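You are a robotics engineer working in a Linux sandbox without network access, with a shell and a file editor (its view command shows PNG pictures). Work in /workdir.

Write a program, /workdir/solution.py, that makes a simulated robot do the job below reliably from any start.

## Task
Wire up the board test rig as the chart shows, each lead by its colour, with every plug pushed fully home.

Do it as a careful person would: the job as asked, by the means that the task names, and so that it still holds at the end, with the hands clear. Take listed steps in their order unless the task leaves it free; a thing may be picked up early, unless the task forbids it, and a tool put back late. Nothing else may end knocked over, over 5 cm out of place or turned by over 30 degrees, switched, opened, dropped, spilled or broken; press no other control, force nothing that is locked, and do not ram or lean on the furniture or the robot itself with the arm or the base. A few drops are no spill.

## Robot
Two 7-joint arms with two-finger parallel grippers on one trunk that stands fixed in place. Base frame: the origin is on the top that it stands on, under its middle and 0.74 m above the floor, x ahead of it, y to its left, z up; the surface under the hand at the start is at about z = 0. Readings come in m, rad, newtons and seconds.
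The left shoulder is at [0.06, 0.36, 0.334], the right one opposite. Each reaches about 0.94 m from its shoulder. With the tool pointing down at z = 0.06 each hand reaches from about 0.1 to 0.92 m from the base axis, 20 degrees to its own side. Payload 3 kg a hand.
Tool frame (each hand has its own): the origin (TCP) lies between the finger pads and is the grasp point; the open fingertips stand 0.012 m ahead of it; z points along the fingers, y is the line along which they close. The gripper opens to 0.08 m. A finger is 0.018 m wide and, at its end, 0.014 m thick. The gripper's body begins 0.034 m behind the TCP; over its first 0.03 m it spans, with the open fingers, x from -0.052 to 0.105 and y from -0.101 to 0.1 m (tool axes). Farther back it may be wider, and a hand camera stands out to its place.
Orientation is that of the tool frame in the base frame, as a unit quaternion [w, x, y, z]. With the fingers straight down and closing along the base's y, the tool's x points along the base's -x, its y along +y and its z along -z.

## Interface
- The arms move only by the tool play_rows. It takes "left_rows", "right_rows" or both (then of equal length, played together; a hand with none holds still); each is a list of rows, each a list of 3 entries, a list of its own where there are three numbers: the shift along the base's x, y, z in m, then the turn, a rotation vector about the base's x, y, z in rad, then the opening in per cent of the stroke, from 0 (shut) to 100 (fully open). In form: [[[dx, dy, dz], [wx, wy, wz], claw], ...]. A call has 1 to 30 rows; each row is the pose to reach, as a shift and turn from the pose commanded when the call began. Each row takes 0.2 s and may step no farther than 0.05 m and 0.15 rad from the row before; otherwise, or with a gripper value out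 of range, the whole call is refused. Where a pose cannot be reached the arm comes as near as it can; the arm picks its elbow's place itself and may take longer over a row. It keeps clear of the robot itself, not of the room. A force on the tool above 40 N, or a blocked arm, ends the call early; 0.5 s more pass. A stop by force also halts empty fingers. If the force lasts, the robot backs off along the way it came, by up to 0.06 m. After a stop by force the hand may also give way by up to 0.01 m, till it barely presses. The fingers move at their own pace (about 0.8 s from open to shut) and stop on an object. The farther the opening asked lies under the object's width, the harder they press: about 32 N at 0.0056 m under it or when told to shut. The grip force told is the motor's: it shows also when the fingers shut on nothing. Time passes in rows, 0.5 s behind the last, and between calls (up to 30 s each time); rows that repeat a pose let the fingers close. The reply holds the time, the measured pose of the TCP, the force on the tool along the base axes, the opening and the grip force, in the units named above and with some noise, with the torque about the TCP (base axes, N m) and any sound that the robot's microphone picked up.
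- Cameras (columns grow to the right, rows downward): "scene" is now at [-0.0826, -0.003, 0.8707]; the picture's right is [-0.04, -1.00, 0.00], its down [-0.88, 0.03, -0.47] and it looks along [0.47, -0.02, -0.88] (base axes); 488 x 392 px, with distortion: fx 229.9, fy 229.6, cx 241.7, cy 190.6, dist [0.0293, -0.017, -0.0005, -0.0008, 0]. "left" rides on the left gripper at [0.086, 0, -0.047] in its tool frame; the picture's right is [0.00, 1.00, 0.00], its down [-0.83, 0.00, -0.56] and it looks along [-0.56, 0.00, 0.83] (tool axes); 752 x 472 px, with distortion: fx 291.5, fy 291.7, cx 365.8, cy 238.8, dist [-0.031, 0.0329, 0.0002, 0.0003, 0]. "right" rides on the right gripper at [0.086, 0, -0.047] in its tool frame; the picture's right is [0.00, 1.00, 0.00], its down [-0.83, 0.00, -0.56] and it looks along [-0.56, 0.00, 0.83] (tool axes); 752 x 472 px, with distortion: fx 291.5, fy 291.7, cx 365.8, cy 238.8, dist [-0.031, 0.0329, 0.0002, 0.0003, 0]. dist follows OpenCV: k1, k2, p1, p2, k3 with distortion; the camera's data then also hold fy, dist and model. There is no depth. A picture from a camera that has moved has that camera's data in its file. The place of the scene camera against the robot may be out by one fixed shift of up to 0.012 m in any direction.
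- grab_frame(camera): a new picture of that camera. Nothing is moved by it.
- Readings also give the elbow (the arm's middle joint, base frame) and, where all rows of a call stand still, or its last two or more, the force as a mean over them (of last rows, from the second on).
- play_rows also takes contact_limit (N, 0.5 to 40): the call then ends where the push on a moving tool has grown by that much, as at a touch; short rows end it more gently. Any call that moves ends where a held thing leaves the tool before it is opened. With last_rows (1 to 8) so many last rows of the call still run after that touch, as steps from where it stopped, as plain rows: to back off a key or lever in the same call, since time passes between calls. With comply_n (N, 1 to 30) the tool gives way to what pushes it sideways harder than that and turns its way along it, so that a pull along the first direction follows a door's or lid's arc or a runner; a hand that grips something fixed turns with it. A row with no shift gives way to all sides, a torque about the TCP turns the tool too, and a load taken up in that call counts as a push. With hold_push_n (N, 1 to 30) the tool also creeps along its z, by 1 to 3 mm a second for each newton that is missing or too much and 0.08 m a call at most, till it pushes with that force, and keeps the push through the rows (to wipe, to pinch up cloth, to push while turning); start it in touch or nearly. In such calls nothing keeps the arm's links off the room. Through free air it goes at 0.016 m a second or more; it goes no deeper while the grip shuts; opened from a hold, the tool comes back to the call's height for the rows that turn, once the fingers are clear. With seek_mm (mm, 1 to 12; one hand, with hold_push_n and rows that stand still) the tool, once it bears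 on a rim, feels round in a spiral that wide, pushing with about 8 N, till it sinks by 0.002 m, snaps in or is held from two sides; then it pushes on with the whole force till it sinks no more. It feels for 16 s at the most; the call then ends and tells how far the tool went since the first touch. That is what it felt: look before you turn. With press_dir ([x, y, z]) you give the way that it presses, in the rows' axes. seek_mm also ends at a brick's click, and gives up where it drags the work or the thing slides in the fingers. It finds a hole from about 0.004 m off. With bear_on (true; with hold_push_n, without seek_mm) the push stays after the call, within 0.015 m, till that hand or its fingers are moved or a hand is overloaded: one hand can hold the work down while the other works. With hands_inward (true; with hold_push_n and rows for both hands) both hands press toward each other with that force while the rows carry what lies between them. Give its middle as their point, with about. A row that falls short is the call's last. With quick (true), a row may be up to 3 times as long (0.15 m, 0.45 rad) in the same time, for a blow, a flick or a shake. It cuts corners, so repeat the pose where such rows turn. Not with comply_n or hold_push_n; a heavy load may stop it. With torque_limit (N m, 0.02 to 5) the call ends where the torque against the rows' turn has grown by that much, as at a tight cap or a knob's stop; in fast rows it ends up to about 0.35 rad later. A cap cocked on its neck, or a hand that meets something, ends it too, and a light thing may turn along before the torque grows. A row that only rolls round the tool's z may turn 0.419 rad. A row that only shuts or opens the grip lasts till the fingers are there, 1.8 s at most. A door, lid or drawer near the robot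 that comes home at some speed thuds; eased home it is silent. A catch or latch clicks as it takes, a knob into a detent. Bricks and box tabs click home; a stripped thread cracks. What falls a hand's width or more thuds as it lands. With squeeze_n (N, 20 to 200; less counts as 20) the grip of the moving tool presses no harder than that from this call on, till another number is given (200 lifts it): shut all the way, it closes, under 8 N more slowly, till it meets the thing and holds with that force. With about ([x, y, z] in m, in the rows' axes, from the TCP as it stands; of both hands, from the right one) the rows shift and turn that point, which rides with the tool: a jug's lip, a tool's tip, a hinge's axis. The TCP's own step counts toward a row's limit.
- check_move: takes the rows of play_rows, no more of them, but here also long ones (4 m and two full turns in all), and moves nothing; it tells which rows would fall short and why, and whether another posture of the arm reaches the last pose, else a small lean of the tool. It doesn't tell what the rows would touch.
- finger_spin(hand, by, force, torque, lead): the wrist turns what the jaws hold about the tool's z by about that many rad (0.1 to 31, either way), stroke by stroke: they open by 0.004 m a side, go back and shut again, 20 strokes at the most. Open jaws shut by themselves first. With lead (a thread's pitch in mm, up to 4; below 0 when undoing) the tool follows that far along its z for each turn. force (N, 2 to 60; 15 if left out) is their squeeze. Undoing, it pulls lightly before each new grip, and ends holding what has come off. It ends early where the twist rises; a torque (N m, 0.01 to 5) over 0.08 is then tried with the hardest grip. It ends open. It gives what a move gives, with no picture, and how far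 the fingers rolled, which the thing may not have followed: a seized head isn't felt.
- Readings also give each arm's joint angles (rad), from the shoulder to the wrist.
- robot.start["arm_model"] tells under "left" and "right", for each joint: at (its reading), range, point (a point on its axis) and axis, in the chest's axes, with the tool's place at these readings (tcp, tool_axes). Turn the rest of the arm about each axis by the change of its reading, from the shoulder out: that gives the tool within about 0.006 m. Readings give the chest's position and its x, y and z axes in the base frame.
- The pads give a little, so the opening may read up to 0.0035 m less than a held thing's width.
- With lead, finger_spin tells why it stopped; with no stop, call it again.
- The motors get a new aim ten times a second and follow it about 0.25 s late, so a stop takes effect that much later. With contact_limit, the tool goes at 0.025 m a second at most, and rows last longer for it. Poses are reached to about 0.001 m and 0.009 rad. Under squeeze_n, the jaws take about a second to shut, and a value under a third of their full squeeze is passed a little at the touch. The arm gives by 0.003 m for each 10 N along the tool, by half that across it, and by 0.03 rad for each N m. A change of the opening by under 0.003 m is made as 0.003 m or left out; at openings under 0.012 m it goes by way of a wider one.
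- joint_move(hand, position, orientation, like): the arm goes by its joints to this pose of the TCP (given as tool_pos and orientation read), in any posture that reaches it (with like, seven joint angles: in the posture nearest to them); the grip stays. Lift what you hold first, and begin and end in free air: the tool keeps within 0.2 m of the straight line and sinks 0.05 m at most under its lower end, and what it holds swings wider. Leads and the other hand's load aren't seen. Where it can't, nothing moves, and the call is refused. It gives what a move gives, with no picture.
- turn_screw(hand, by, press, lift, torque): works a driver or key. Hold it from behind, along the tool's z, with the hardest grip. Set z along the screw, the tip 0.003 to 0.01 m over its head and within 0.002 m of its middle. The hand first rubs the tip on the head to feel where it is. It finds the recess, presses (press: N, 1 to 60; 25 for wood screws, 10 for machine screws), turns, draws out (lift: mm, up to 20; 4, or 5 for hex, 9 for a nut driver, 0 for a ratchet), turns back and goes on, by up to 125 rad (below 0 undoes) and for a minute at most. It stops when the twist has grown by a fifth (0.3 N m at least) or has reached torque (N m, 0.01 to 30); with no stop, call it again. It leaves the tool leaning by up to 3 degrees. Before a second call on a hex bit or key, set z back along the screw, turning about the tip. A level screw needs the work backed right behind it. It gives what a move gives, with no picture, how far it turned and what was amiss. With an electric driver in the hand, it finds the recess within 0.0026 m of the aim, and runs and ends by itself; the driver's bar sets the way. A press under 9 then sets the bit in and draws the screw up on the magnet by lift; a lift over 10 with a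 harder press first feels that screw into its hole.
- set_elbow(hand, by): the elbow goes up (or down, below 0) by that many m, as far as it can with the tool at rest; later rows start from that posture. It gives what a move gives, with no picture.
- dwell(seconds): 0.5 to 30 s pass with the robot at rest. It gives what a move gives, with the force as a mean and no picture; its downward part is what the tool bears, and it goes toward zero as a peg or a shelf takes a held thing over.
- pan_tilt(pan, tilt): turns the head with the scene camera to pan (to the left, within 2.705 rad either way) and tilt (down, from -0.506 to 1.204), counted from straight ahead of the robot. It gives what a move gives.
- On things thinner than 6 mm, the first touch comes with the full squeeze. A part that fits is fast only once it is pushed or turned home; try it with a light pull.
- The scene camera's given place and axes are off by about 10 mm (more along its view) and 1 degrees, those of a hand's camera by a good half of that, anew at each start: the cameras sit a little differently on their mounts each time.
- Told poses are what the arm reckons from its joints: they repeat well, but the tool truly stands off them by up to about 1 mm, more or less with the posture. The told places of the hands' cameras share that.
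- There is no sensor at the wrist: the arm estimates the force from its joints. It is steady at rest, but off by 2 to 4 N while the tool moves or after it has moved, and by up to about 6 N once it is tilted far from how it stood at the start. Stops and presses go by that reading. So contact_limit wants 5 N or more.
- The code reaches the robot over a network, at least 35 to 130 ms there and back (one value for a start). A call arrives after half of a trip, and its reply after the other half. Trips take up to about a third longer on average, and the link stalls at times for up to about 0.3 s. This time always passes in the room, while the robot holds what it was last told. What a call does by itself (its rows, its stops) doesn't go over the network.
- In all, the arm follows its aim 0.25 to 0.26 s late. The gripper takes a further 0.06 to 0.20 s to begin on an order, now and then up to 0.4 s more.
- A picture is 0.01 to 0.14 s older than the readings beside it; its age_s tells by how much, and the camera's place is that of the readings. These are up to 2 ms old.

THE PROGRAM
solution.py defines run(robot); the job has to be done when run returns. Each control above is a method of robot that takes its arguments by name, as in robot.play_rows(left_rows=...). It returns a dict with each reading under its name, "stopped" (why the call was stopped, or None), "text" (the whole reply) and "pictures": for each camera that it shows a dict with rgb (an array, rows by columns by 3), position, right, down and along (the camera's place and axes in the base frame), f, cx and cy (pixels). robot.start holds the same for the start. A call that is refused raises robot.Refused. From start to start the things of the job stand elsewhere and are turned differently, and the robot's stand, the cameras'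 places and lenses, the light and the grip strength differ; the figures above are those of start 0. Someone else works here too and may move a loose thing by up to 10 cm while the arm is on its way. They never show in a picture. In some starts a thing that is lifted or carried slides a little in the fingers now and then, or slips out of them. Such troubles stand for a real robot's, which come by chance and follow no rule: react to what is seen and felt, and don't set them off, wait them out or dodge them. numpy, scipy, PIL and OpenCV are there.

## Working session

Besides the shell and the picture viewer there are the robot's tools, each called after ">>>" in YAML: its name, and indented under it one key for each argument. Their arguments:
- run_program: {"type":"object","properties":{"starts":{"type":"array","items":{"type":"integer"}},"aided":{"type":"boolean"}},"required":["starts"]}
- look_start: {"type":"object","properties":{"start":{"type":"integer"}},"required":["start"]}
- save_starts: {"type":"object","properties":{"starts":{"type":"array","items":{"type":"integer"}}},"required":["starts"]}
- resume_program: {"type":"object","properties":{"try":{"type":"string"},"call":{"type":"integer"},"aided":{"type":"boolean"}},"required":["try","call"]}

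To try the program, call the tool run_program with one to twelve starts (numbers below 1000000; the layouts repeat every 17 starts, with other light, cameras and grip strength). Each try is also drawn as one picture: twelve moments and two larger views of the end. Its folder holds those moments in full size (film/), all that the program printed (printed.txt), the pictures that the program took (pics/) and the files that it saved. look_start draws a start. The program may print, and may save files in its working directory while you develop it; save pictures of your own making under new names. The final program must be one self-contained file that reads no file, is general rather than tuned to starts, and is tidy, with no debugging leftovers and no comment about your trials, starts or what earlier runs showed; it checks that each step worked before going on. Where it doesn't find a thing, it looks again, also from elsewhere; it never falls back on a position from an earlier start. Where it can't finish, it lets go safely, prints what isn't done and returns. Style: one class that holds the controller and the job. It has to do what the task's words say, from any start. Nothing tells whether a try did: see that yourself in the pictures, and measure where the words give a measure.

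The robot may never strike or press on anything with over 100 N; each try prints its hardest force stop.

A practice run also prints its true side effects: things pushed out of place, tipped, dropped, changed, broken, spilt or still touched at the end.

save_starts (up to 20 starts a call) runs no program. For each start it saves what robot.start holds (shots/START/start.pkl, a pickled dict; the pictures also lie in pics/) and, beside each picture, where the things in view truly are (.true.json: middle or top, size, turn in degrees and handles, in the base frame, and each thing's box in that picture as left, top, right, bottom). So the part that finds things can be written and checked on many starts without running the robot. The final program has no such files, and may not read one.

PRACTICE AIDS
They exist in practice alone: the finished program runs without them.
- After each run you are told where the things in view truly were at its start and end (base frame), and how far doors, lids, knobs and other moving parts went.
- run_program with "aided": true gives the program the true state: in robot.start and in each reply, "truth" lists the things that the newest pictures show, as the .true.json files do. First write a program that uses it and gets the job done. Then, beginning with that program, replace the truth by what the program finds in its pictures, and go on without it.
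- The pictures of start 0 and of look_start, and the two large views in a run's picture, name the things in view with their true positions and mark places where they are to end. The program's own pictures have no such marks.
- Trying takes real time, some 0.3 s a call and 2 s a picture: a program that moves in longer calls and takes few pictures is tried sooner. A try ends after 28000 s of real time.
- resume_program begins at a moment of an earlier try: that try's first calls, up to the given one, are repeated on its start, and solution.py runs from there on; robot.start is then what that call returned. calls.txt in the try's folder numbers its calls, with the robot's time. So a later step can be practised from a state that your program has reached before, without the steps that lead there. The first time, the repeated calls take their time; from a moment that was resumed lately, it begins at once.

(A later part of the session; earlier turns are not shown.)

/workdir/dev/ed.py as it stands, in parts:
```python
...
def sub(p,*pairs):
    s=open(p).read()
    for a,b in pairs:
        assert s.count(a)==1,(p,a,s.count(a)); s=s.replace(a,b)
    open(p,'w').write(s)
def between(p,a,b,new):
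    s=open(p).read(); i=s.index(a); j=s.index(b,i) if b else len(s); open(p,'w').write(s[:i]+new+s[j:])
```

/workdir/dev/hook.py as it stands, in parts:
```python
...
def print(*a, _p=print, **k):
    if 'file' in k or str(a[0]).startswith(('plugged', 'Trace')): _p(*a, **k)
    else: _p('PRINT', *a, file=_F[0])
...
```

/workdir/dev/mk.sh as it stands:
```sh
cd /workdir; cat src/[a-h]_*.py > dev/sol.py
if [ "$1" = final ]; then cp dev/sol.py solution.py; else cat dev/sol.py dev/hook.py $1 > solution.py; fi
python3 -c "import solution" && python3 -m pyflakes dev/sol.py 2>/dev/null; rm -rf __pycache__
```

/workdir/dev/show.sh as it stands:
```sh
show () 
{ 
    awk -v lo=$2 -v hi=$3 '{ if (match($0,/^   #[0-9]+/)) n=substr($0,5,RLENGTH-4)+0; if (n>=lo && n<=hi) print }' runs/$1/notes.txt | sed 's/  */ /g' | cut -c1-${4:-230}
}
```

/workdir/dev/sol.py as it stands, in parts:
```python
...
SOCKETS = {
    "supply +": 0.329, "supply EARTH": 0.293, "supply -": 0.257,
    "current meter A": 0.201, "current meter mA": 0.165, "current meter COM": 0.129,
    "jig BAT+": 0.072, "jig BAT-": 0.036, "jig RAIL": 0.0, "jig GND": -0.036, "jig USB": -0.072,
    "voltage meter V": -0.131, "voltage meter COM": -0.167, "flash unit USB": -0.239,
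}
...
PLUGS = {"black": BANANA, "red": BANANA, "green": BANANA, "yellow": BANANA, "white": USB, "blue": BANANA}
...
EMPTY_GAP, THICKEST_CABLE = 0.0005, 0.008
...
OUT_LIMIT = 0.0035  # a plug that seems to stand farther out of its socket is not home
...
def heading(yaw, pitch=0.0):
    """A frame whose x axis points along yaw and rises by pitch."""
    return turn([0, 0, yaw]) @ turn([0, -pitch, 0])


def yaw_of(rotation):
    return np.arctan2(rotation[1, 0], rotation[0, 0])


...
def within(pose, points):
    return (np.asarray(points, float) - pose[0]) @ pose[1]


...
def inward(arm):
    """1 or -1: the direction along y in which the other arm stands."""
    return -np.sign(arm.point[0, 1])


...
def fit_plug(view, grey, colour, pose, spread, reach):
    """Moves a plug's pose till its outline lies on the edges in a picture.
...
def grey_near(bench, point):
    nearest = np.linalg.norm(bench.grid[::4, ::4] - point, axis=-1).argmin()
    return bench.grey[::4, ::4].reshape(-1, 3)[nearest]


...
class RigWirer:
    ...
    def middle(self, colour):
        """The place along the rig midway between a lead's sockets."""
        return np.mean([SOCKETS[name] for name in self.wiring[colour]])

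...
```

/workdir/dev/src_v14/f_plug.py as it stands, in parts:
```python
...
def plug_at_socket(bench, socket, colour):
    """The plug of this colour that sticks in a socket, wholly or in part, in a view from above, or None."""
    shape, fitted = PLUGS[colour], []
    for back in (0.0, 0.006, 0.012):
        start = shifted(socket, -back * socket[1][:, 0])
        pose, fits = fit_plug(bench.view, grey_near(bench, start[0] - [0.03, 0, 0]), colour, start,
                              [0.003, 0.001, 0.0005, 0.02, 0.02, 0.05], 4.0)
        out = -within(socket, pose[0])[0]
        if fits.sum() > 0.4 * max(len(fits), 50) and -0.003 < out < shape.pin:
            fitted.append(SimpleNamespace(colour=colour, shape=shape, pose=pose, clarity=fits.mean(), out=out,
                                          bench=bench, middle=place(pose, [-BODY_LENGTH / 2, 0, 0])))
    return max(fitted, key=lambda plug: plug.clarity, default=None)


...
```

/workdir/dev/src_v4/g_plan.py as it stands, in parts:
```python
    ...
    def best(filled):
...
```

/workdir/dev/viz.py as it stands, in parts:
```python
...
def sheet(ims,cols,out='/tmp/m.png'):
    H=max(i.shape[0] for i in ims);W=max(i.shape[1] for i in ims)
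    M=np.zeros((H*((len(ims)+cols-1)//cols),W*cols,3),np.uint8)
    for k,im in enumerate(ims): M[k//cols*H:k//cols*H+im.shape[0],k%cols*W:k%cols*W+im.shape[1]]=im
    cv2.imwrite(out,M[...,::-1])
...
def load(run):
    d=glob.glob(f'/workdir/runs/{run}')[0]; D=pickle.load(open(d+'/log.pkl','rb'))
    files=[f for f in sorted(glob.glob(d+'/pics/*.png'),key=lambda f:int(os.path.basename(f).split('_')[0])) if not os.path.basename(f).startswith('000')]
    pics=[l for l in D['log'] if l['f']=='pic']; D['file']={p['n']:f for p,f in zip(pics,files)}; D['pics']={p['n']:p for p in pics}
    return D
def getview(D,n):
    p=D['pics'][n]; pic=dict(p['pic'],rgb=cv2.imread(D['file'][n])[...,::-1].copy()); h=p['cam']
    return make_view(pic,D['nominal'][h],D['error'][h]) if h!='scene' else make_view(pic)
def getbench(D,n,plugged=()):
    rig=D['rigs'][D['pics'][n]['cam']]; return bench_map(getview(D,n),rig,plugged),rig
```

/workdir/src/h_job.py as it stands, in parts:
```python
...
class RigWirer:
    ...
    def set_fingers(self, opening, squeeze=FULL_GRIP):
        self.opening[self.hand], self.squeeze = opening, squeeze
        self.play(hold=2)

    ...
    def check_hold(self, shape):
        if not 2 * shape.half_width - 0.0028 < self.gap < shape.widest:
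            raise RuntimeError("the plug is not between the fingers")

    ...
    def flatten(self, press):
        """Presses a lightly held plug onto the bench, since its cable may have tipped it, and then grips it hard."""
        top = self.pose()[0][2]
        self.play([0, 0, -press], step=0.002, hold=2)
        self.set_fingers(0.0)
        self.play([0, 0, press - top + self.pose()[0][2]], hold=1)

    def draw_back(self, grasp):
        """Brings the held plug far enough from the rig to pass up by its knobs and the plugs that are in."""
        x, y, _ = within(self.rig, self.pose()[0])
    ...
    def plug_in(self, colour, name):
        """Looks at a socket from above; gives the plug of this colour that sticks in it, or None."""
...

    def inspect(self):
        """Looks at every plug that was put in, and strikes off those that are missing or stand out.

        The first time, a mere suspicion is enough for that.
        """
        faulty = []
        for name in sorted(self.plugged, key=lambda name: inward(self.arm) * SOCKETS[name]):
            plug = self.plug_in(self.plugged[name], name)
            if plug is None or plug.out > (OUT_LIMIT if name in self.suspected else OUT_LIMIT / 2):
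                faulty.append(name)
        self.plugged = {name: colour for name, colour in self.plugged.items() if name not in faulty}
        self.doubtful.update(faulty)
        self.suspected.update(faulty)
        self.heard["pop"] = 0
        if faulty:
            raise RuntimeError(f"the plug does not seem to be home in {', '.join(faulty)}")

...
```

```bash
cd /workdir; cat > dev/t140.py <<'E'
from viz import *
from multiprocessing import Pool
def job(run):
    D=load(run); out=[]; last=None
    for l in D['log']:
        if l['f']=='pic': last=l['n']
        if l['f']=='plug_at_socket' and l['ret'] is not None and l['ret'].clarity<0.93:
            bench,rig=getbench(D,last); socket,colour=l['args'][1],l['args'][2]; best=l['ret']
            camera=bench.view.pose[0]; shape=PLUGS[colour]
            mid=camera+(best.middle-camera)*(camera[2]-shape.half_height)/(camera[2]-best.middle[2])
            pose,fits=fit_plug(bench.view,grey_near(bench,mid),colour,(mid+socket[1][:,0]*0.014,socket[1]),[0.004,0.004,0.001,0.02,0.02,0.2],6.0)
            out.append('%s #%d %s c%.2f out %.1f y %.1f yaw %.0f | bench c%.2f n%d yaw %.0f z %.1f'%(run,last,colour,best.clarity,best.out*1000,within(socket,best.pose[0])[1]*1000,np.degrees(yaw_of(best.pose[1])),fits.mean(),len(fits),np.degrees(yaw_of(pose[1])),pose[0][2]*1000))
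    return out
runs=[os.path.basename(r) for r in sorted(glob.glob('/workdir/runs/050*')+glob.glob('/workdir/runs/053*')+glob.glob('/workdir/runs/044*'))]
with Pool(4) as p:
    for o in p.map(job,runs):
        for x in o: print(x)
E
cd dev; nproc; time python3 t140.py
```

```text
2
044_start181 #586 blue c0.91 out -0.6 y -0.4 yaw 0 | bench c0.57 n65 yaw -2 z 7.6
044_start181 #598 yellow c0.80 out -0.6 y -0.6 yaw 0 | bench c0.43 n65 yaw 2 z 6.1
044_start184 #732 blue c0.88 out -1.0 y 0.1 yaw -0 | bench c0.49 n65 yaw 1 z 7.5
044_start184 #744 yellow c0.86 out -1.6 y -0.0 yaw 0 | bench c0.58 n65 yaw 2 z 7.3
044_start185 #725 yellow c0.85 out -0.9 y -0.9 yaw -0 | bench c0.62 n65 yaw 2 z 7.6
044_start186 #589 blue c0.88 out -1.5 y 0.1 yaw 0 | bench c0.48 n65 yaw -1 z 7.4
044_start186 #601 yellow c0.86 out -0.6 y -0.1 yaw -0 | bench c0.58 n65 yaw 3 z 7.5
044_start188 #600 yellow c0.88 out 1.1 y -0.2 yaw 0 | bench c0.57 n65 yaw -2 z 7.6
044_start191 #760 yellow c0.48 out 0.6 y -0.5 yaw -1 | bench c0.42 n65 yaw 1 z 6.2
044_start193 #682 yellow c0.85 out -0.3 y -0.4 yaw 0 | bench c0.68 n65 yaw 3 z 7.6
044_start194 #723 yellow c0.86 out 0.0 y -0.1 yaw 0 | bench c0.46 n65 yaw 2 z 7.3
044_start194 #725 red c0.58 out -0.5 y -0.5 yaw 0 | bench c0.55 n65 yaw 1 z 6.3
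044_start194 #734 red c0.55 out -0.2 y 0.2 yaw 0 | bench c0.57 n65 yaw 1 z 6.2
044_start196 #696 yellow c0.85 out 0.0 y -0.4 yaw -0 | bench c0.54 n65 yaw -2 z 7.4
044_start210 #670 green c0.92 out -2.0 y -0.2 yaw 1 | bench c0.55 n65 yaw -1 z 6.8
044_start210 #678 yellow c0.88 out 0.6 y -0.7 yaw -0 | bench c0.45 n65 yaw 2 z 7.3
044_start213 #788 blue c0.92 out -0.7 y -0.2 yaw -0 | bench c0.48 n65 yaw -1 z 7.4
044_start213 #805 yellow c0.66 out 5.6 y 0.1 yaw -0 | bench c0.42 n65 yaw 1 z 6.2
044_start213 #807 yellow c0.85 out 0.3 y 0.5 yaw -0 | bench c0.51 n65 yaw 4 z 7.4
044_start230 #630 blue c0.89 out -1.0 y -0.0 yaw -0 | bench c0.57 n65 yaw -3 z 7.7
044_start230 #638 black c0.92 out -2.2 y 0.0 yaw 1 | bench c0.91 n65 yaw 0 z 7.6
044_start230 #640 yellow c0.74 out -2.0 y -0.1 yaw -0 | bench c0.54 n65 yaw -0 z 6.3
044_start230 #647 yellow c0.89 out 1.0 y -0.4 yaw 0 | bench c0.62 n65 yaw -3 z 7.7
044_start230 #649 red c0.92 out -0.6 y -0.2 yaw -0 | bench c0.52 n65 yaw 0 z 7.3
050_start261 #724 yellow c0.66 out -0.5 y -0.4 yaw 0 | bench c0.55 n65 yaw -1 z 6.3
050_start261 #726 yellow c0.77 out 0.2 y -1.0 yaw 0 | bench c0.45 n65 yaw -1 z 6.3
050_start261 #1297 yellow c0.89 out -0.4 y -0.5 yaw 0 | bench c0.55 n65 yaw -1 z 6.2
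050_start261 #1299 yellow c0.69 out 0.1 y -0.7 yaw 1 | bench c0.43 n65 yaw 2 z 6.2
050_start261 #1761 yellow c0.89 out -0.4 y -0.3 yaw 1 | bench c0.55 n65 yaw -0 z 6.3
050_start261 #1763 yellow c0.75 out 0.1 y -1.0 yaw 0 | bench c0.43 n65 yaw -1 z 6.2
050_start261 #2094 yellow c0.66 out -1.0 y -0.6 yaw -0 | bench c0.55 n65 yaw -1 z 6.3
050_start261 #2096 yellow c0.74 out 0.2 y -1.2 yaw -0 | bench c0.48 n65 yaw 4 z 6.5
050_start262 #762 yellow c0.85 out -0.1 y -0.3 yaw -0 | bench c0.43 n65 yaw 1 z 6.3
050_start262 #773 red c0.60 out 1.6 y 0.6 yaw -0 | bench c0.54 n65 yaw -0 z 6.2
050_start264 #729 yellow c0.86 out 0.2 y -0.7 yaw 0 | bench c0.58 n65 yaw 3 z 7.4
050_start264 #998 blue c0.92 out -0.8 y -0.0 yaw -0 | bench c0.48 n65 yaw -0 z 7.3
050_start264 #1006 black c0.75 out -0.6 y 0.2 yaw -0 | bench c0.54 n65 yaw -0 z 6.2
050_start264 #1015 yellow c0.86 out 0.4 y -0.5 yaw 0 | bench c0.60 n65 yaw 3 z 7.3
050_start266 #585 blue c0.88 out -1.4 y 0.5 yaw -0 | bench c0.47 n64 yaw -2 z 7.4
050_start266 #597 yellow c0.86 out -0.1 y 0.3 yaw 0 | bench c0.52 n65 yaw -1 z 7.2
050_start268 #514 yellow c0.86 out 0.1 y 0.1 yaw -0 | bench c0.57 n65 yaw 4 z 7.3
050_start269 #682 green c0.55 out -1.6 y -0.7 yaw 0 | bench c0.55 n65 yaw -0 z 6.2
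050_start269 #690 yellow c0.86 out -0.1 y 0.1 yaw 0 | bench c0.45 n65 yaw 2 z 7.4
050_start270 #693 yellow c0.86 out 0.7 y -0.0 yaw 0 | bench c0.48 n65 yaw -2 z 7.4
050_start270 #695 red c0.92 out -0.1 y 0.0 yaw -0 | bench c0.52 n65 yaw 0 z 7.5
050_start271 #709 blue c0.91 out -1.3 y 0.1 yaw -0 | bench c0.55 n65 yaw -4 z 7.5
050_start271 #721 yellow c0.75 out 0.4 y -0.0 yaw -2 | bench c0.42 n65 yaw 1 z 6.2
050_start272 #614 yellow c0.80 out 0.0 y 0.2 yaw 1 | bench c0.43 n65 yaw 1 z 6.2
050_start274 #788 yellow c0.86 out 0.3 y -0.2 yaw 0 | bench c0.60 n65 yaw 3 z 7.4
050_start274 #790 red c0.91 out -1.5 y 0.5 yaw -0 | bench c0.52 n65 yaw -1 z 7.3
050_start276 #904 yellow c0.55 out 0.7 y 0.4 yaw 2 | bench c0.43 n65 yaw -1 z 6.2
050_start277 #573 blue c0.89 out -0.9 y -0.2 yaw -0 | bench c0.49 n65 yaw -4 z 7.4
050_start277 #585 yellow c0.86 out 0.3 y -0.4 yaw -0 | bench c0.80 n65 yaw 2 z 7.6
053_start272 #162 white c0.66 out 5.7 y 1.5 yaw -5 | bench c0.89 n65 yaw -7 z 6.9
053_start272 #183 white c0.80 out 5.6 y 1.1 yaw -7 | bench c0.74 n65 yaw -7 z 6.6
053_start272 #191 white c0.72 out 1.1 y 0.3 yaw -8 | bench c0.65 n65 yaw -5 z 5.4
053_start277 #162 white c0.65 out 2.1 y 0.7 yaw -8 | bench c0.54 n65 yaw -7 z 5.8
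053_start277 #171 white c0.74 out 1.9 y 0.0 yaw -10 | bench c0.54 n65 yaw -7 z 5.9
053_start277 #179 white c0.69 out 1.6 y 0.4 yaw -9 | bench c0.52 n65 yaw -8 z 5.7
053_start277 #187 white c0.65 out 1.3 y 0.4 yaw -8 | bench c0.60 n65 yaw -11 z 5.8
053_start277 #196 white c0.69 out 1.2 y -0.1 yaw -9 | bench c0.58 n65 yaw -10 z 5.6
053_start277 #204 white c0.72 out 5.3 y -0.1 yaw -10 | bench c0.69 n65 yaw -10 z 6.3
053_start277 #206 white c0.55 out 0.8 y 1.2 yaw -5 | bench c0.79 n66 yaw -16 z 5.6
053_start277 #214 white c0.69 out 1.0 y -0.0 yaw -8 | bench c0.58 n65 yaw -10 z 5.5
053_start277 #222 white c0.68 out 1.1 y -0.7 yaw -7 | bench c0.57 n65 yaw -10 z 5.6
053_start277 #230 white c0.68 out 0.9 y -0.7 yaw -7 | bench c0.58 n65 yaw -10 z 5.7
053_start277 #238 white c0.65 out 0.9 y -0.5 yaw -7 | bench c0.60 n65 yaw -10 z 5.7
053_start277 #246 white c0.65 out 1.0 y -0.5 yaw -7 | bench c0.60 n65 yaw -10 z 5.6
real	0m3.996s
user	0m5.797s
sys	0m0.578s
```

```bash
cd /workdir/dev; python3 - <<'E'
s=open('t140.py').read()
s=s.replace("""            pose,fits=fit_plug(bench.view,grey_near(bench,mid),colour,(mid+socket[1][:,0]*0.014,socket[1]),[0.004,0.004,0.001,0.02,0.02,0.2],6.0)
""","""            R=[socket[1]@heading(y) for y in (-0.5,-0.25,0,0.25,0.5)]
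            pose,fits=max((fit_plug(bench.view,grey_near(bench,mid),colour,(mid+r[:,0]*0.014,r),[0.004,0.004,0.0005,0.02,0.02,0.1],8.0) for r in R),key=lambda f:f[1].mean())
""").replace("clarity<0.93","clarity<0.85")
open('t141.py','w').write(s)
E
python3 t141.py; python3 - <<'E'
from viz import *
D=load('053_start277'); ims=[getview(D,n).rgb[100:400,220:520] for n in (162,171,206)]
D=load('053_start272'); ims+=[getview(D,n).rgb[100:400,220:520] for n in (160,162,191)]
sheet([cv2.resize(i,None,fx=1.5,fy=1.5) for i in ims],3)
E
```

```text
044_start181 #598 yellow c0.80 out -0.6 y -0.6 yaw 0 | bench c0.43 n65 yaw 1 z 6.0
044_start185 #725 yellow c0.85 out -0.9 y -0.9 yaw -0 | bench c0.60 n65 yaw 2 z 6.3
044_start191 #760 yellow c0.48 out 0.6 y -0.5 yaw -1 | bench c0.42 n65 yaw 1 z 6.1
044_start193 #682 yellow c0.85 out -0.3 y -0.4 yaw 0 | bench c0.66 n65 yaw 3 z 6.3
044_start194 #725 red c0.58 out -0.5 y -0.5 yaw 0 | bench c0.54 n65 yaw 1 z 6.1
044_start194 #734 red c0.55 out -0.2 y 0.2 yaw 0 | bench c0.57 n65 yaw 1 z 6.0
044_start196 #696 yellow c0.85 out 0.0 y -0.4 yaw -0 | bench c0.51 n65 yaw -2 z 6.3
044_start213 #805 yellow c0.66 out 5.6 y 0.1 yaw -0 | bench c0.45 n65 yaw -5 z 6.0
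044_start213 #807 yellow c0.85 out 0.3 y 0.5 yaw -0 | bench c0.51 n65 yaw 3 z 6.4
044_start230 #640 yellow c0.74 out -2.0 y -0.1 yaw -0 | bench c0.54 n65 yaw -0 z 6.1
050_start261 #724 yellow c0.66 out -0.5 y -0.4 yaw 0 | bench c0.55 n65 yaw -0 z 6.0
050_start261 #726 yellow c0.77 out 0.2 y -1.0 yaw 0 | bench c0.45 n65 yaw -1 z 6.0
050_start261 #1299 yellow c0.69 out 0.1 y -0.7 yaw 1 | bench c0.43 n65 yaw 2 z 6.0
050_start261 #1763 yellow c0.75 out 0.1 y -1.0 yaw 0 | bench c0.43 n65 yaw -1 z 6.0
050_start261 #2094 yellow c0.66 out -1.0 y -0.6 yaw -0 | bench c0.55 n65 yaw -1 z 6.1
050_start261 #2096 yellow c0.74 out 0.2 y -1.2 yaw -0 | bench c0.46 n65 yaw 4 z 6.1
050_start262 #762 yellow c0.85 out -0.1 y -0.3 yaw -0 | bench c0.43 n65 yaw 1 z 6.0
050_start262 #773 red c0.60 out 1.6 y 0.6 yaw -0 | bench c0.54 n65 yaw -0 z 6.1
050_start264 #1006 black c0.75 out -0.6 y 0.2 yaw -0 | bench c0.54 n65 yaw -0 z 6.0
050_start269 #682 green c0.55 out -1.6 y -0.7 yaw 0 | bench c0.55 n65 yaw -0 z 6.0
050_start271 #721 yellow c0.75 out 0.4 y -0.0 yaw -2 | bench c0.42 n65 yaw 1 z 6.0
050_start272 #614 yellow c0.80 out 0.0 y 0.2 yaw 1 | bench c0.43 n65 yaw 1 z 6.1
050_start276 #904 yellow c0.55 out 0.7 y 0.4 yaw 2 | bench c0.43 n65 yaw -1 z 6.1
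053_start272 #162 white c0.66 out 5.7 y 1.5 yaw -5 | bench c0.80 n65 yaw -7 z 5.4
053_start272 #183 white c0.80 out 5.6 y 1.1 yaw -7 | bench c0.69 n65 yaw -6 z 5.3
053_start272 #191 white c0.72 out 1.1 y 0.3 yaw -8 | bench c0.65 n66 yaw -15 z 5.0
053_start277 #162 white c0.65 out 2.1 y 0.7 yaw -8 | bench c0.64 n66 yaw -18 z 5.3
053_start277 #171 white c0.74 out 1.9 y 0.0 yaw -10 | bench c0.61 n66 yaw -19 z 5.3
053_start277 #179 white c0.69 out 1.6 y 0.4 yaw -9 | bench c0.61 n66 yaw -19 z 5.3
053_start277 #187 white c0.65 out 1.3 y 0.4 yaw -8 | bench c0.62 n65 yaw -11 z 5.2
053_start277 #196 white c0.69 out 1.2 y -0.1 yaw -9 | bench c0.63 n65 yaw -11 z 5.2
053_start277 #204 white c0.72 out 5.3 y -0.1 yaw -10 | bench c0.74 n65 yaw -10 z 5.4
053_start277 #206 white c0.55 out 0.8 y 1.2 yaw -5 | bench c0.77 n66 yaw -18 z 5.1
053_start277 #214 white c0.69 out 1.0 y -0.0 yaw -8 | bench c0.64 n66 yaw -18 z 5.2
053_start277 #222 white c0.68 out 1.1 y -0.7 yaw -7 | bench c0.60 n65 yaw -10 z 5.2
053_start277 #230 white c0.68 out 0.9 y -0.7 yaw -7 | bench c0.62 n65 yaw -10 z 5.2
053_start277 #238 white c0.65 out 0.9 y -0.5 yaw -7 | bench c0.64 n66 yaw -16 z 5.2
053_start277 #246 white c0.65 out 1.0 y -0.5 yaw -7 | bench c0.65 n66 yaw -16 z 5.3
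```

View /tmp/m.png

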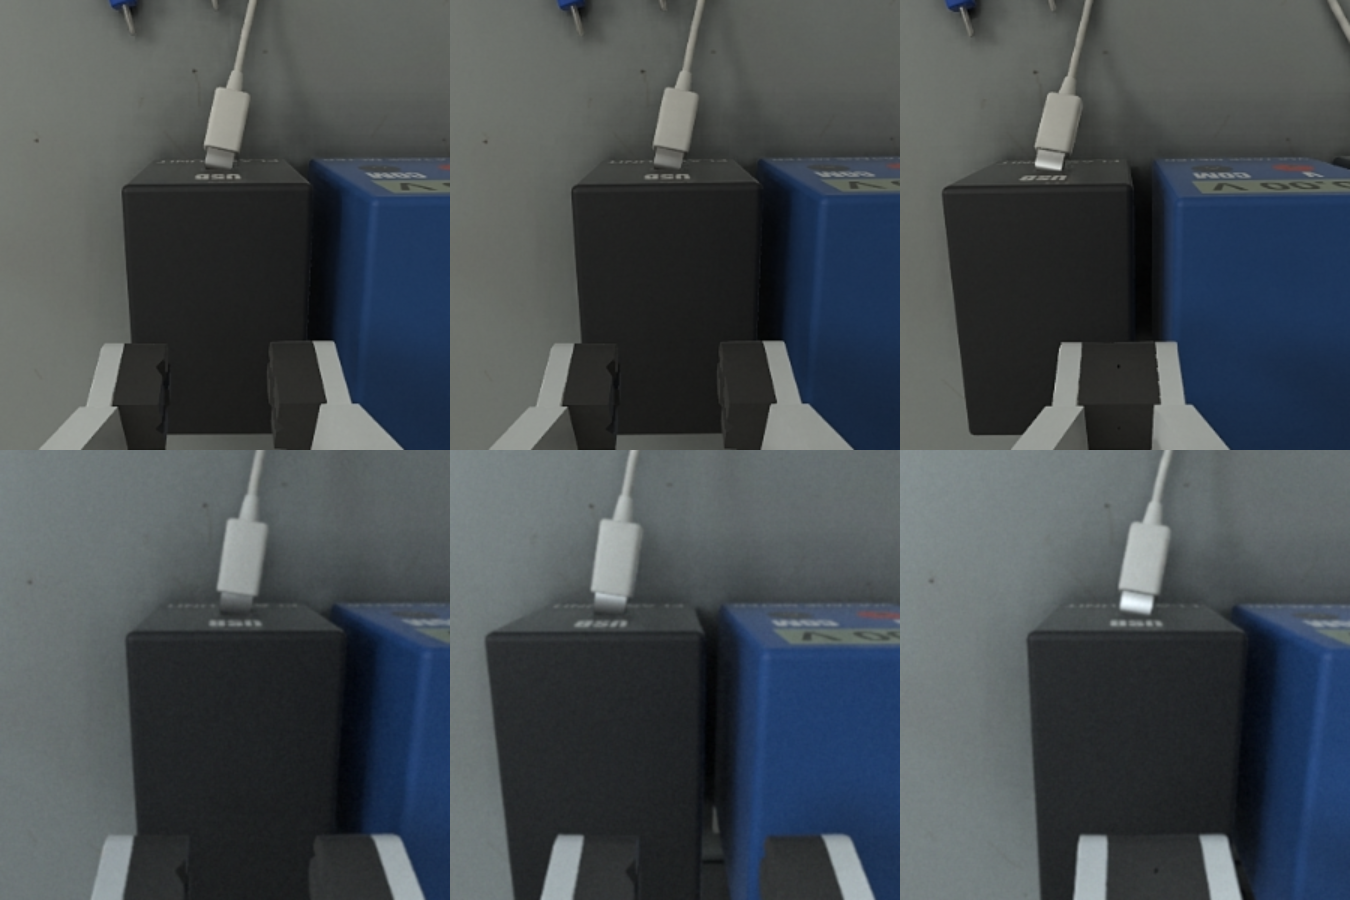

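```bash
cd /workdir; . dev/show.sh; show 053_start277 148 182 170; echo; show 053_start277 246 260 170; echo; show 053_start272 181 200 170
```

```text
 #148 play_ r t280 [ 0.4 0.4 -29.8] -> [ 450.5 -256.5 49.5] F [-0.1 1.1 -1. ] g24.2 q 
 #149 play_ r t282 [0. 0. 0.] -> [ 450.5 -256.7 49.7] F [ 0.1 1.3 -0.5] g14.8 q 
 #150 play_ r t283 [-1. -0. -0.] -> [ 450.4 -256.7 49.7] F [ 3.8 1.2 -0.9] g14.8 q 
 #151 play_ r t285 [-1. -0. -0.] -> [ 450.4 -256.7 49.6] F [ 7.4 1.2 -0.9] g14.8 q 
 #152 play_ r t286 [-1. -0. -0.] -> [ 450.4 -256.7 49.6] F [11. 1.2 -0.8] g14.8 q 
 #153 play_ r t287 [-1. -0. -0.] -> [ 448.9 -256.5 49.6] F [ 9.7 1.8 -1. ] g14.8 q 
 #154 play_ r t288 [-1. -0. -0.] -> [ 448.9 -256.5 49.6] F [10.9 1.9 -1. ] g14.8 q 
 #155 play_ r t290 [-1. -0. -0.] -> [ 447.2 -256.6 49.4] F [10.9 1.5 -1.3] g14.8 q 
 #156 play_ r t291 [-1. -0. -0.] -> [ 445.4 -256.8 49.5] F [ 8.1 0.7 -0.8] g14.8 q 
 #157 play_ r t292 [-1. -0. -0.] -> [ 442.6 -256.8 49.6] F [ 1.5 0.3 -0.4] g14.8 q pop 
 #158 play_ r t293 [ 0.4 -0.2 0. ] -> [ 442.6 -256.8 49.6] F [ 0.7 0.4 -0.2] g14.8 q 
 #159 play_ r t294 [0. 0. 0.] -> [ 442.6 -256.8 49.5] F [-0.3 0.4 -0.5] g24.2 q 
 #160 play_ r t303 [ 0. 0. 200.5] -> [ 442.5 -257.2 251. ] F [-1.3 0. -1.2] g24.2 q [ 2.3 1. -2. 2.7 1.1 1. -0.5] 
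> inspect ()
 #161 joint r t305 -> [ 505.8 -255.9 149.6] F [-1.3 1.1 -0.5] g24.2 q [ 1.5 0.9 -1.4 2.2 0.9 1.4 -0.5] 
 #162 PIC
= look_down 
= plug_at_socket <white [ 455.1 -253.3 39.7] yaw -8 c0.65 out 2.1>
 #163 joint r t308 -> [505.6 -90.2 150.2] F [-1.4 0.7 0.9] g24.2 q [ 1.6 0.9 -1.3 2. 1. 1.4 -0.1] 
 #164 PIC
= look_down 
= plug_at_socket None
 #165 joint r t310 -> [505.7 -58.8 150.4] F [0.5 1.3 0.7] g24.2 q [ 1.6 0.9 -1.2 1.9 0.9 1.4 -0.1] 
 #166 PIC
= look_down 
= plug_at_socket None
 #167 joint r t311 -> [ 505.5 -119.6 149.7] F [-0.6 2.1 -0.1] g24.2 q [ 1.6 0.8 -1.3 2.1 0.9 1.4 -0.1] 
 #168 PIC
= look_down 
= plug_at_socket None
!! inspect RuntimeError('the plug does not seem to be home in flash unit USB, jig USB')
PRINT Trouble: the plug does not seem to be home in flash unit USB, jig USB
> let_go ()
 #169 play_ r t316 [ 0. 0. 100.3] -> [ 505.5 -119.1 250.3] F [-1.4 1.2 -1. ] g24.2 q [ 1.7 0.7 -1.4 2. 0.7 1.5 -0.1] 
> reseat (white, flash unit USB)
 #170 joint r t317 -> [ 506. -256.3 149.9] F [-1.4 1.2 -0.2] g24.2 q [ 1.5 0.7 -1.3 2.2 0.8 1.3 -0.4] 
 #171 PIC
= look_down <white [448.5 -89.1 6.6] yaw 31 c1.93> <white [ 451. -251. 7.] yaw -11 c1.55>
= plug_at_socket <white [ 455.4 -253.6 39.7] yaw -10 c0.74 out 1.9>
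 #172 joint r t319 -> [ 470.8 -256.8 141.3] F [ 0.9 2.1 -0.2] g24.2 q [ 1.9 0.9 -1.5 2.6 1.2 1. -0.5] 
 #173 joint r t320 -> [ 448.1 -256.3 135.4] F [-0.8 1.7 -1.8] g24.2 q [ 2.1 1. -1.5 2.7 1.5 0.8 -0.7] 
 #174 play_ r t322 [ 0.1 0.2 -55.3] -> [ 447.8 -255.7 79.4] F [-0.3 1.2 -1. ] g24.2 q 
 #175 play_ r t325 [ 0.4 -0.4 -29.3] -> [ 448.6 -256.4 50.8] F [-0.4 -0.3 -1.2] g24.2 q 
 #176 play_ r t326 [0. 0. 0.] -> [ 448.6 -256.5 50.8] F [-0.6 -0.1 -0.4] g0.0 q 
!! reseat RuntimeError('the plug is not between the fingers')
PRINT Trouble: the plug is not between the fingers
> let_go ()
 #177 play_ r t335 [ 0. 0. 199.2] -> [ 448. -256.4 249.9] F [-0.2 0.5 -1.4] g0.0 q [ 2.3 1.1 -1.9 2.7 1.2 1. -0.5] 
> reseat (white, flash unit USB)
 #178 joint r t337 -> [ 506.2 -256.2 150.2] F [-1. 0.3 -0.5] g0.0 q [ 1.5 0.9 -1.4 2.2 0.9 1.4 -0.5] 
 #179 PIC
= look_down <white [448.3 -89.1 6.7] yaw 32 c1.93> <white [ 450.8 -251.1 7.1] yaw -11 c1.59>
= plug_at_socket <white [ 455.7 -253.5 39.7] yaw -9 c0.69 out 1.6>
 #180 joint r t339 -> [ 462.8 -255.6 139. ] F [ 0. 1.8 -0.3] g0.0 q [ 1.9 0.7 -1.5 2.6 1.2 0.8 -0.5] 
 #181 joint r t340 -> [ 448.6 -255.7 135.5] F [ 1. 0.6 -0.4] g0.0 q [ 2.1 0.7 -1.5 2.7 1.4 0.5 -0.6] 
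 #182 play_ r t342 [ -0.1 0. -55.4] -> [ 448. -255.3 79.1] F [-0.4 1.1 -0.6] g25.0 q 

 #246 PIC
= look_down <white [448.3 -88.9 6.7] yaw 31 c1.92> <white [ 451.1 -252.9 6. ] yaw -9 c1.62>
= plug_at_socket <white [ 456.2 -254.8 39.7] yaw -7 c0.65 out 1.0>
 #247 joint r t500 -> [ 462.4 -256.6 139. ] F [-0.3 0.5 -0.6] g0.0 q [ 2. 0.9 -1.5 2.6 1.3 0.9 -0.6] 
 #248 joint r t501 -> [ 448.8 -257.2 135.2] F [-0.6 1.3 -0.1] g0.0 q [ 2.1 0.9 -1.5 2.7 1.5 0.8 -0.7] 
 #249 play_ r t502 [ 0.3 0.7 -55.1] -> [ 448.9 -256.2 80. ] F [-0.1 0.3 0.5] g25.0 q 
 #250 play_ r t505 [ 0.2 -0.3 -29.9] -> [ 449.3 -256.3 49.8] F [ 0.8 0.6 -0.7] g25.0 q 
 #251 play_ r t506 [0. 0. 0.] -> [ 449.5 -256.5 49.9] F [-0. 0.8 -0.5] g0.0 q 
!! reseat RuntimeError('the plug is not between the fingers')
PRINT Trouble: the plug is not between the fingers
> let_go ()
 #252 play_ r t515 [ 0. 0. 200.1] -> [ 449. -256.3 250.5] F [-0.6 0.7 -0.6] g0.0 q [ 2.3 1. -1.9 2.7 1.1 1. -0.5] 
PRINT Trouble with the white lead: its plug cannot be brought home
> inspect ()
Traceback (most recent call last):
 File "solution.py", line 2043, in run
 try: w.run()
 ~~~~~^^
 File "solution.py", line 2083, in _run
 name = list(self.plugged)[0]; del self.plugged[name]; self.doubtful.add(name)
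 ~~~~~~~~~~~~~~~~~~^^^
IndexError: list index out of range


 #181 PIC
= look_down <white [ 451.5 -253.6 6.5] yaw -9 c1.51>
= plug_at_socket <white [ 448.8 -254. 39.1] yaw -8 c1.00 out 7.9>
 #182 joint r t338 -> [ 505.5 -226.8 149.7] F [0. 0.2 0.2] g24.9 q [ 1.5 0.7 -1.3 2.2 0.8 1.3 -0.3] 
 #183 PIC
= look_down <white [ 456. -258.5 6.8] yaw -10 c1.60>
= plug_at_socket <white [ 451. -254.1 39.2] yaw -7 c0.80 out 5.6>
 #184 joint r t340 -> [ 474.7 -241.8 142. ] F [-1.1 2.6 -0.4] g24.9 q [ 1.8 0.8 -1.5 2.5 1.1 1. -0.5] 
 #185 joint r t341 -> [ 443.9 -255.9 135.4] F [-0.5 0.6 -1. ] g24.9 q [ 2.1 0.8 -1.5 2.7 1.5 0.6 -0.7] 
 #186 play_ r t343 [ 0.1 0.2 -55.3] -> [ 444.3 -255.9 79.3] F [-0.4 0.3 0.2] g24.9 q 
 #187 play_ r t346 [ -0.3 0.2 -29.2] -> [ 444. -255.6 50.7] F [-1.7 -1.2 0.3] g24.9 q 
 #188 play_ r t347 [0. 0. 0.] -> [ 444. -255.5 50.7] F [-1.8 -1.1 0.3] g0.0 q 
!! reseat RuntimeError('the plug is not between the fingers')
PRINT Trouble: the plug is not between the fingers
> let_go ()
 #189 play_ r t356 [ 0. 0. 199.3] -> [ 444.1 -255.2 249.8] F [-2.2 0.9 0.1] g0.0 q [ 2.3 0.9 -2. 2.7 1.1 0.9 -0.5] 
> reseat (white, flash unit USB)
 #190 joint r t358 -> [ 506.1 -256.9 149.9] F [ 1.2 0.5 -0.2] g0.0 q [ 1.5 0.9 -1.4 2.2 0.9 1.4 -0.4] 
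 #191 PIC
= look_down <white [ 450.3 -252.7 7.4] yaw -11 c1.55>
= plug_at_socket <white [ 455.6 -254.5 39.7] yaw -8 c0.72 out 1.1>
 #192 joint r t360 -> [ 459.9 -256.4 138.1] F [-1.1 0.4 -1.1] g0.0 q [ 2. 0.7 -1.5 2.7 1.2 0.7 -0.5] 
 #193 joint r t361 -> [ 448.3 -256.6 135.4] F [-1.3 1. -0.2] g0.0 q [ 2. 0.6 -1.5 2.7 1.4 0.5 -0.6] 
 #194 play_ r t363 [ 0.2 0.2 -55.3] -> [ 448.7 -256.6 80.1] F [-1.6 -0.2 0.5] g24.9 q 
 #195 play_ r t366 [ -0.2 0.2 -30. ] -> [ 448.7 -255.9 49.9] F [ 0. -0.5 0.9] g24.9 q 
 #196 play_ r t367 [0. 0. 0.] -> [ 448.7 -255.9 49.9] F [ 0. -0.5 0.9] g0.0 q 
!! reseat RuntimeError('the plug is not between the fingers')
PRINT Trouble: the plug is not between the fingers
> let_go ()
 #197 play_ r t376 [ 0. 0. 200.1] -> [ 448.2 -255.8 249.7] F [-1.9 -1.4 -0.1] g0.0 q [ 2.4 0.9 -2. 2.7 1. 0.9 -0.4] 
> reseat (white, flash unit USB)
 #198 joint r t378 -> [ 505.3 -256.9 149.6] F [1.4 1.1 1.7] g0.0 q [ 1.5 0.8 -1.4 2.2 0.9 1.3 -0.4] 
 #199 PIC
= look_down <white [ 447.1 -259.5 5.7] yaw -36 c1.84>
= plug_at_socket None
 #200 joint r t380 -> [ 505.2 -226.6 149.4] F [0.2 1.5 0.9] g0.0 q [ 1.5 0.8 -1.3 2.2 0.8 1.3 -0.3] 
```

```bash
cd /workdir; python3 - <<'E'
import sys; sys.path.insert(0,'/workdir/dev')
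from ed import *
sub('f_plug.py',
('''    """The plug of this colour that sticks in a socket, wholly or in part, in a view from above, or None."""
''','''    """The plug of this colour that sticks in a socket, wholly or in part, in a view from above, or None.

    A plug that is askew only hangs at the socket's mouth.
    """
'''),
('''    return max(fitted, key=lambda plug: plug.clarity, default=None)
''','''    plug = max(fitted, key=lambda plug: plug.clarity, default=None)
    return plug if plug and abs(yaw_of(socket[1].T @ plug.pose[1])) < 0.07 else None
'''))
sub('h_job.py',
('''        self.set_fingers(0.0)
        self.check_hold(plug.shape)
        self.held = SimpleNamespace(''','''        self.set_fingers(0.0)
        if self.gap < EMPTY_GAP:
            self.doubtful.discard(name)
        self.check_hold(plug.shape)
        self.held = SimpleNamespace('''))
between('h_job.py','    def inspect(self):','        self.plugged = {name: colour for name, colour in self.plugged.items() if name not in faulty}','''    def inspect(self):
        """Looks at every plug that was put in, and strikes off those that are missing or stand out.

        The first time, a suspicion is enough. If a pop was heard that these do not explain, unclear plugs count too.
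        """
        plugs = {name: self.plug_in(self.plugged[name], name)
                 for name in sorted(self.plugged, key=lambda name: inward(self.arm) * SOCKETS[name])}
        faulty = [name for name, plug in plugs.items()
                  if plug is None or plug.out > (OUT_LIMIT if name in self.suspected else OUT_LIMIT / 2)]
        if self.heard["pop"] > len(faulty):
            faulty += [name for name, plug in plugs.items() if name not in faulty and plug.clarity < 0.8]
''')
E
sh dev/mk.sh /tmp/ex.py; . dev/show.sh; show 053_start268 74 84 170; show 053_start271 165 195 170
```

```text
 #74 play_ r t144 [ 2.2 -0.2 0. ] -> [447.8 -54.1 51.5] F [-7.4 -0.5 2.9] g10.8 q 
 #75 play_ r t146 [ 2.1 -0.3 0.1] -> [448.4 -54.4 51.6] F [-10.7 -1.1 3.6] g10.8 q snap 
> seat forced regrip 10.050275370162147
 #76 play_ r t147 [-2.6 -0.4 0.3] -> [448.4 -54.6 51.6] F [-3.8 1.8 1.2] g10.8 q 
 #77 play_ r t148 [0. 0. 0.] -> [449.5 -55.6 51.7] F [-1.4 0.7 0.7] g15.9 q 
 #78 play_ r t150 [0. 0. 0.] -> [449.3 -54.9 51.8] F [-0.5 1.9 0.8] g10.8 q 
 #79 play_ r t152 [ 7.9 0.4 -0.5] -> [450.7 -54.5 51.6] F [-21.8 -2.1 5.8] g10.8 q 
 #80 play_ r t154 [ 1.5 -0.8 0.9] -> [450.8 -54.5 51.5] F [-23.7 0.1 3.2] g10.8 q 
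 #81 play_ r t155 [ 0.9 -0.2 0.2] -> [450.9 -54.5 51.5] F [-26.8 -0.3 3.9] g10.8 q 
 #82 play_ r t156 [-6.7 -0.2 0.3] -> [450.8 -54.6 51.3] F [-8.1 2.6 0.5] g10.8 q 
 #83 play_ r t158 [0. 0. 0.] -> [450.8 -54.6 51.3] F [-0.8 0.2 0.6] g20.8 q 
 #84 play_ r t159 [-12. 0.1 30. ] -> [440.9 -55.9 83.1] F [-1.1 -0.3 -0.3] g20.8 q 
 #165 joint r t312 -> [ 493.4 -284.8 170. ] F [-0.2 0.1 1. ] g23.9 q [ 1.6 0.9 -1.5 2.4 1. 1.3 -0.5] 
 #166 joint r t312 -> [ 506.5 -285.4 150.2] F [-0.4 0.6 1.1] g23.9 q [ 1.5 0.9 -1.4 2.2 0.9 1.4 -0.5] 
 #167 PIC
= look_down 
= plug_at_socket <green [ 450.2 -284.2 39.9] yaw -2 c1.00 out 6.8>
 #168 joint r t314 -> [ 505.6 -255.5 149.9] F [-0.1 1.4 1.3] g23.9 q [ 1.5 0.9 -1.4 2.2 0.9 1.4 -0.4] 
 #169 PIC
= look_down 
= plug_at_socket <green [ 450.1 -284. 39.8] yaw -2 c1.00 out 6.9>
 #170 joint r t316 -> [ 506.1 -155.4 149.9] F [0.4 0.7 1.4] g23.9 q [ 1.6 0.8 -1.3 2.1 0.9 1.4 -0.2] 
 #171 PIC
= look_down 
= plug_at_socket <green [ 454.8 -154.1 40.2] yaw -0 c0.98 out 2.4>
!! inspect RuntimeError('the plug does not seem to be home in voltage meter COM, jig GND')
PRINT Trouble: the plug does not seem to be home in voltage meter COM, jig GND
> let_go ()
 #172 play_ r t321 [ 0. 0. 100.1] -> [ 506.5 -154.5 250. ] F [ 0.3 -0.1 1.6] g23.9 q [ 1.7 0.7 -1.5 2.1 0.7 1.5 -0.1] 
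> reseat (green, jig GND)
 #173 joint r t322 -> [ 506.5 -154.9 149.4] F [-0.7 0.9 1.4] g23.9 q [ 1.6 0.8 -1.3 2.1 0.8 1.3 -0.2] 
 #174 PIC
= look_down <green [ 460.1 -152.5 7.6] yaw -4 c1.66> <green [ 454.3 -303.6 7.9] yaw -3 c1.63>
= plug_at_socket <green [ 455. -154. 40.1] yaw 0 c0.98 out 2.2>
 #175 joint r t325 -> [ 462.5 -154.7 138.5] F [-0.6 0.6 -0.2] g23.9 q [ 2. 0.7 -1.4 2.5 1.1 0.7 -0.3] 
 #176 joint r t326 -> [ 448. -154.3 135.3] F [-3. -0.6 -0.1] g23.9 q [ 2.1 0.8 -1.4 2.6 1.3 0.6 -0.3] 
 #177 play_ r t327 [ -0. 0.3 -56.2] -> [ 447.9 -154. 78.3] F [-2.1 -0.5 -0.9] g20.9 q 
 #178 play_ r t330 [ 0.1 0. -29.2] -> [ 448.3 -153.5 49.6] F [-1.3 0.1 0. ] g20.9 q 
 #179 play_ r t331 [0. 0. 0.] -> [ 448.3 -153.8 49.5] F [-1.8 -1. 0.1] g11.0 q 
> push_home (_, [ 471.2 -154.3 40. ] e[ 0. 0. -0.1], [-17.8 -0.3 14.2] e[-179.5 -14.2 -179.8], [-1830. -980. 80.])
> seat forced regrip 0.0
 #180 play_ r t334 [ 7.8 -0. 0. ] -> [ 451.2 -154.2 49.7] F [-17.4 -3. 2.9] g11.0 q 
 #181 play_ r t335 [ 3.1 -0.6 0.8] -> [ 451.3 -154.2 49.7] F [-29.3 -2.8 2.3] g11.0 q 
 #182 play_ r t337 [-7. -0.5 0.6] -> [ 451.2 -154.2 49.6] F [-5.1 -0.9 -2.5] g11.0 q 
 #183 play_ r t338 [0. 0. 0.] -> [ 452.3 -155.4 50.5] F [-2.5 -0.2 -1.4] g20.9 q 
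 #184 play_ r t339 [-12. 0. 30.] -> [ 439.7 -154.9 80.5] F [-2. 0.6 -0.4] g20.9 q 
 #185 play_ r t347 [ 0. 0. 169.5] -> [ 439.9 -154.9 250.5] F [-1.3 0.7 -0.8] g20.9 q [ 2.5 0.9 -1.9 2.6 1. 0.9 -0.2] 
> reseat (green, voltage meter COM)
 #186 joint r t349 -> [ 506.2 -285.4 150.2] F [0.2 0.2 0.7] g20.9 q [ 1.5 0.9 -1.4 2.2 0.9 1.3 -0.5] 
 #187 PIC
= look_down <green [ 454.4 -283. 7.6] yaw -2 c1.74>
= plug_at_socket <green [ 450.3 -284.8 39.9] yaw -2 c1.00 out 6.7>
 #188 joint r t350 -> [ 506.2 -255.1 150. ] F [0.4 0. 1.4] g20.9 q [ 1.5 0.8 -1.4 2.2 0.8 1.3 -0.4] 
 #189 PIC
= look_down <green [ 454.1 -287.6 7.7] yaw -1 c1.92>
= plug_at_socket <green [ 449.9 -283.8 39.8] yaw -3 c1.00 out 7.0>
 #190 joint r t352 -> [ 468.2 -272.9 141.3] F [-1. 0.9 0.4] g20.9 q [ 1.9 0.8 -1.5 2.6 1.1 0.9 -0.5] 
 #191 joint r t354 -> [ 442.5 -283.8 135.3] F [-1.6 0.6 0.1] g20.9 q [ 2. 0.7 -1.5 2.8 1.5 0.5 -0.8] 
 #192 play_ r t355 [ 0.4 -0.6 -56.1] -> [ 443.2 -284.8 78.2] F [-1.8 0.8 0.1] g20.9 q 
 #193 play_ r t358 [ -0.3 0.4 -29. ] -> [ 443.5 -284.8 50. ] F [-1.3 0.5 -0.2] g20.9 q 
 #194 play_ r t360 [0. 0. 0.] -> [ 443.4 -284.8 50. ] F [-1.6 0.4 -0.3] g10.8 q 
> push_home (_, [ 471. -285.3 40. ] e[ 0. 0. -0.1], [-16.9 0.5 15.5] e[ 176.5 -16. -177.6], [-1590. 420. -310.])
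 #195 play_ r t362 [ 8.1 -0. 0. ] -> [ 446.9 -285.1 50.4] F [-19. 0.8 1.1] g10.8 q 
```

>>> run_program:
  starts: [272,277]
  aided: true

```text
start 272: the program ran to its end; ended at 433 s after 239 calls; force stops 0; side effects: none; picture: runs/054_start272/film.png
truly, at the start (base frame, m): black rig lead middle [0.313, 0.361, 0.003]; black test plug middle [0.429, 0.333, 0.006], turned -114.0 degrees; black test plug middle [0.412, 0.295, 0.006], turned -114.0 degrees; red rig lead middle [0.297, 0.137, 0.003]; red test plug middle [0.388, 0.215, 0.006], turned -59.0 degrees; red test plug middle [0.409, 0.179, 0.006], turned -59.0 degrees; green rig lead middle [0.249, -0.031, 0.003]; green test plug middle [0.336, 0.053, 0.006], turned -58.0 degrees; green test plug middle [0.356, 0.018, 0.006], turned -55.0 degrees; yellow rig lead middle [0.249, -0.067, 0.003]; yellow test plug middle [0.37, -0.033, 0.006], turned -76.0 degrees; yellow test plug middle [0.363, -0.068, 0.006], turned -82.0 degrees; white rig lead middle [0.317, -0.169, 0.002]; white test plug middle [0.423, -0.118, 0.005], turned -75.0 degrees; white test plug middle [0.434, -0.158, 0.005], turned -75.0 degrees; blue rig lead middle [0.246, -0.308, 0.003]
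truly, at the end (base frame, m): black rig lead middle [0.313, 0.361, 0.003]; black test plug middle [0.429, 0.333, 0.006], turned -114.0 degrees; black test plug middle [0.412, 0.295, 0.006], turned -114.0 degrees; red rig lead middle [0.297, 0.137, 0.003]; red test plug middle [0.388, 0.215, 0.006], turned -59.0 degrees; red test plug middle [0.409, 0.179, 0.006], turned -59.0 degrees; green rig lead middle [0.249, -0.031, 0.003]; green test plug middle [0.336, 0.053, 0.006], turned -58.0 degrees; green test plug middle [0.356, 0.018, 0.006], turned -55.0 degrees; yellow rig lead middle [0.249, -0.067, 0.003]; yellow test plug middle [0.37, -0.033, 0.006], turned -76.0 degrees; yellow test plug middle [0.363, -0.068, 0.006], turned -82.0 degrees; white rig lead middle [0.349, -0.166, 0.02]; white test plug middle [0.455, -0.09, 0.04], turned -90.0 degrees; white test plug middle [0.455, -0.257, 0.04], turned -90.0 degrees; blue rig lead middle [0.241, -0.312, 0.002]
plugged 2 t 433.1 calls 239

start 277: the program ran to its end; ended at 512 s after 277 calls; force stops 0; side effects: none; picture: runs/054_start277/film.png
truly, at the start (base frame, m): black rig lead middle [0.28, 0.311, 0.003]; black test plug middle [0.395, 0.278, 0.006], turned -116.0 degrees; red rig lead middle [0.218, 0.153, 0.003]; green rig lead middle [0.305, 0.1, 0.002]; green test plug middle [0.414, 0.155, 0.006], turned -82.0 degrees; green test plug middle [0.42, 0.113, 0.006], turned -82.0 degrees; yellow rig lead middle [0.317, -0.01, 0.003]; yellow test plug middle [0.412, 0.065, 0.006], turned -62.0 degrees; yellow test plug middle [0.431, 0.028, 0.006], turned -62.0 degrees; white rig lead middle [0.309, -0.129, 0.002]; white test plug middle [0.427, -0.134, 0.005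], turned -102.0 degrees; white test plug middle [0.418, -0.175, 0.005], turned -102.0 degrees; blue rig lead middle [0.264, -0.314, 0.003]; blue test plug middle [0.383, -0.304, 0.006], turned -75.0 degrees
truly, at the end (base frame, m): black rig lead middle [0.28, 0.311, 0.003]; black test plug middle [0.395, 0.278, 0.006], turned -116.0 degrees; black test plug middle [0.377, 0.24, 0.006], turned -116.0 degrees; red rig lead middle [0.218, 0.153, 0.003]; red test plug middle [0.335, 0.183, 0.006], turned -86.0 degrees; red test plug middle [0.338, 0.141, 0.006], turned -86.0 degrees; green rig lead middle [0.305, 0.1, 0.002]; green test plug middle [0.414, 0.155, 0.006], turned -82.0 degrees; green test plug middle [0.42, 0.113, 0.006], turned -82.0 degrees; yellow rig lead middle [0.317, -0.01, 0.003]; yellow test plug middle [0.412, 0.065, 0.006], turned -62.0 degrees; yellow test plug middle [0.431, 0.028, 0.006], turned -62.0 degrees; white rig lead middle [0.349, -0.174, 0.019]; white test plug middle [0.455, -0.09, 0.04], turned -90.0 degrees; white test plug middle [0.455, -0.257, 0.039], turned -90.0 degrees; blue rig lead middle [0.262, -0.313, 0.003]
plugged 2 t 511.6 calls 277
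```

```bash
cd /workdir; rm -rf dev/src_v15; cp -r src dev/src_v15; sh dev/mk.sh; awk 'length>120' dev/sol.py
```

```text
(no output)
```

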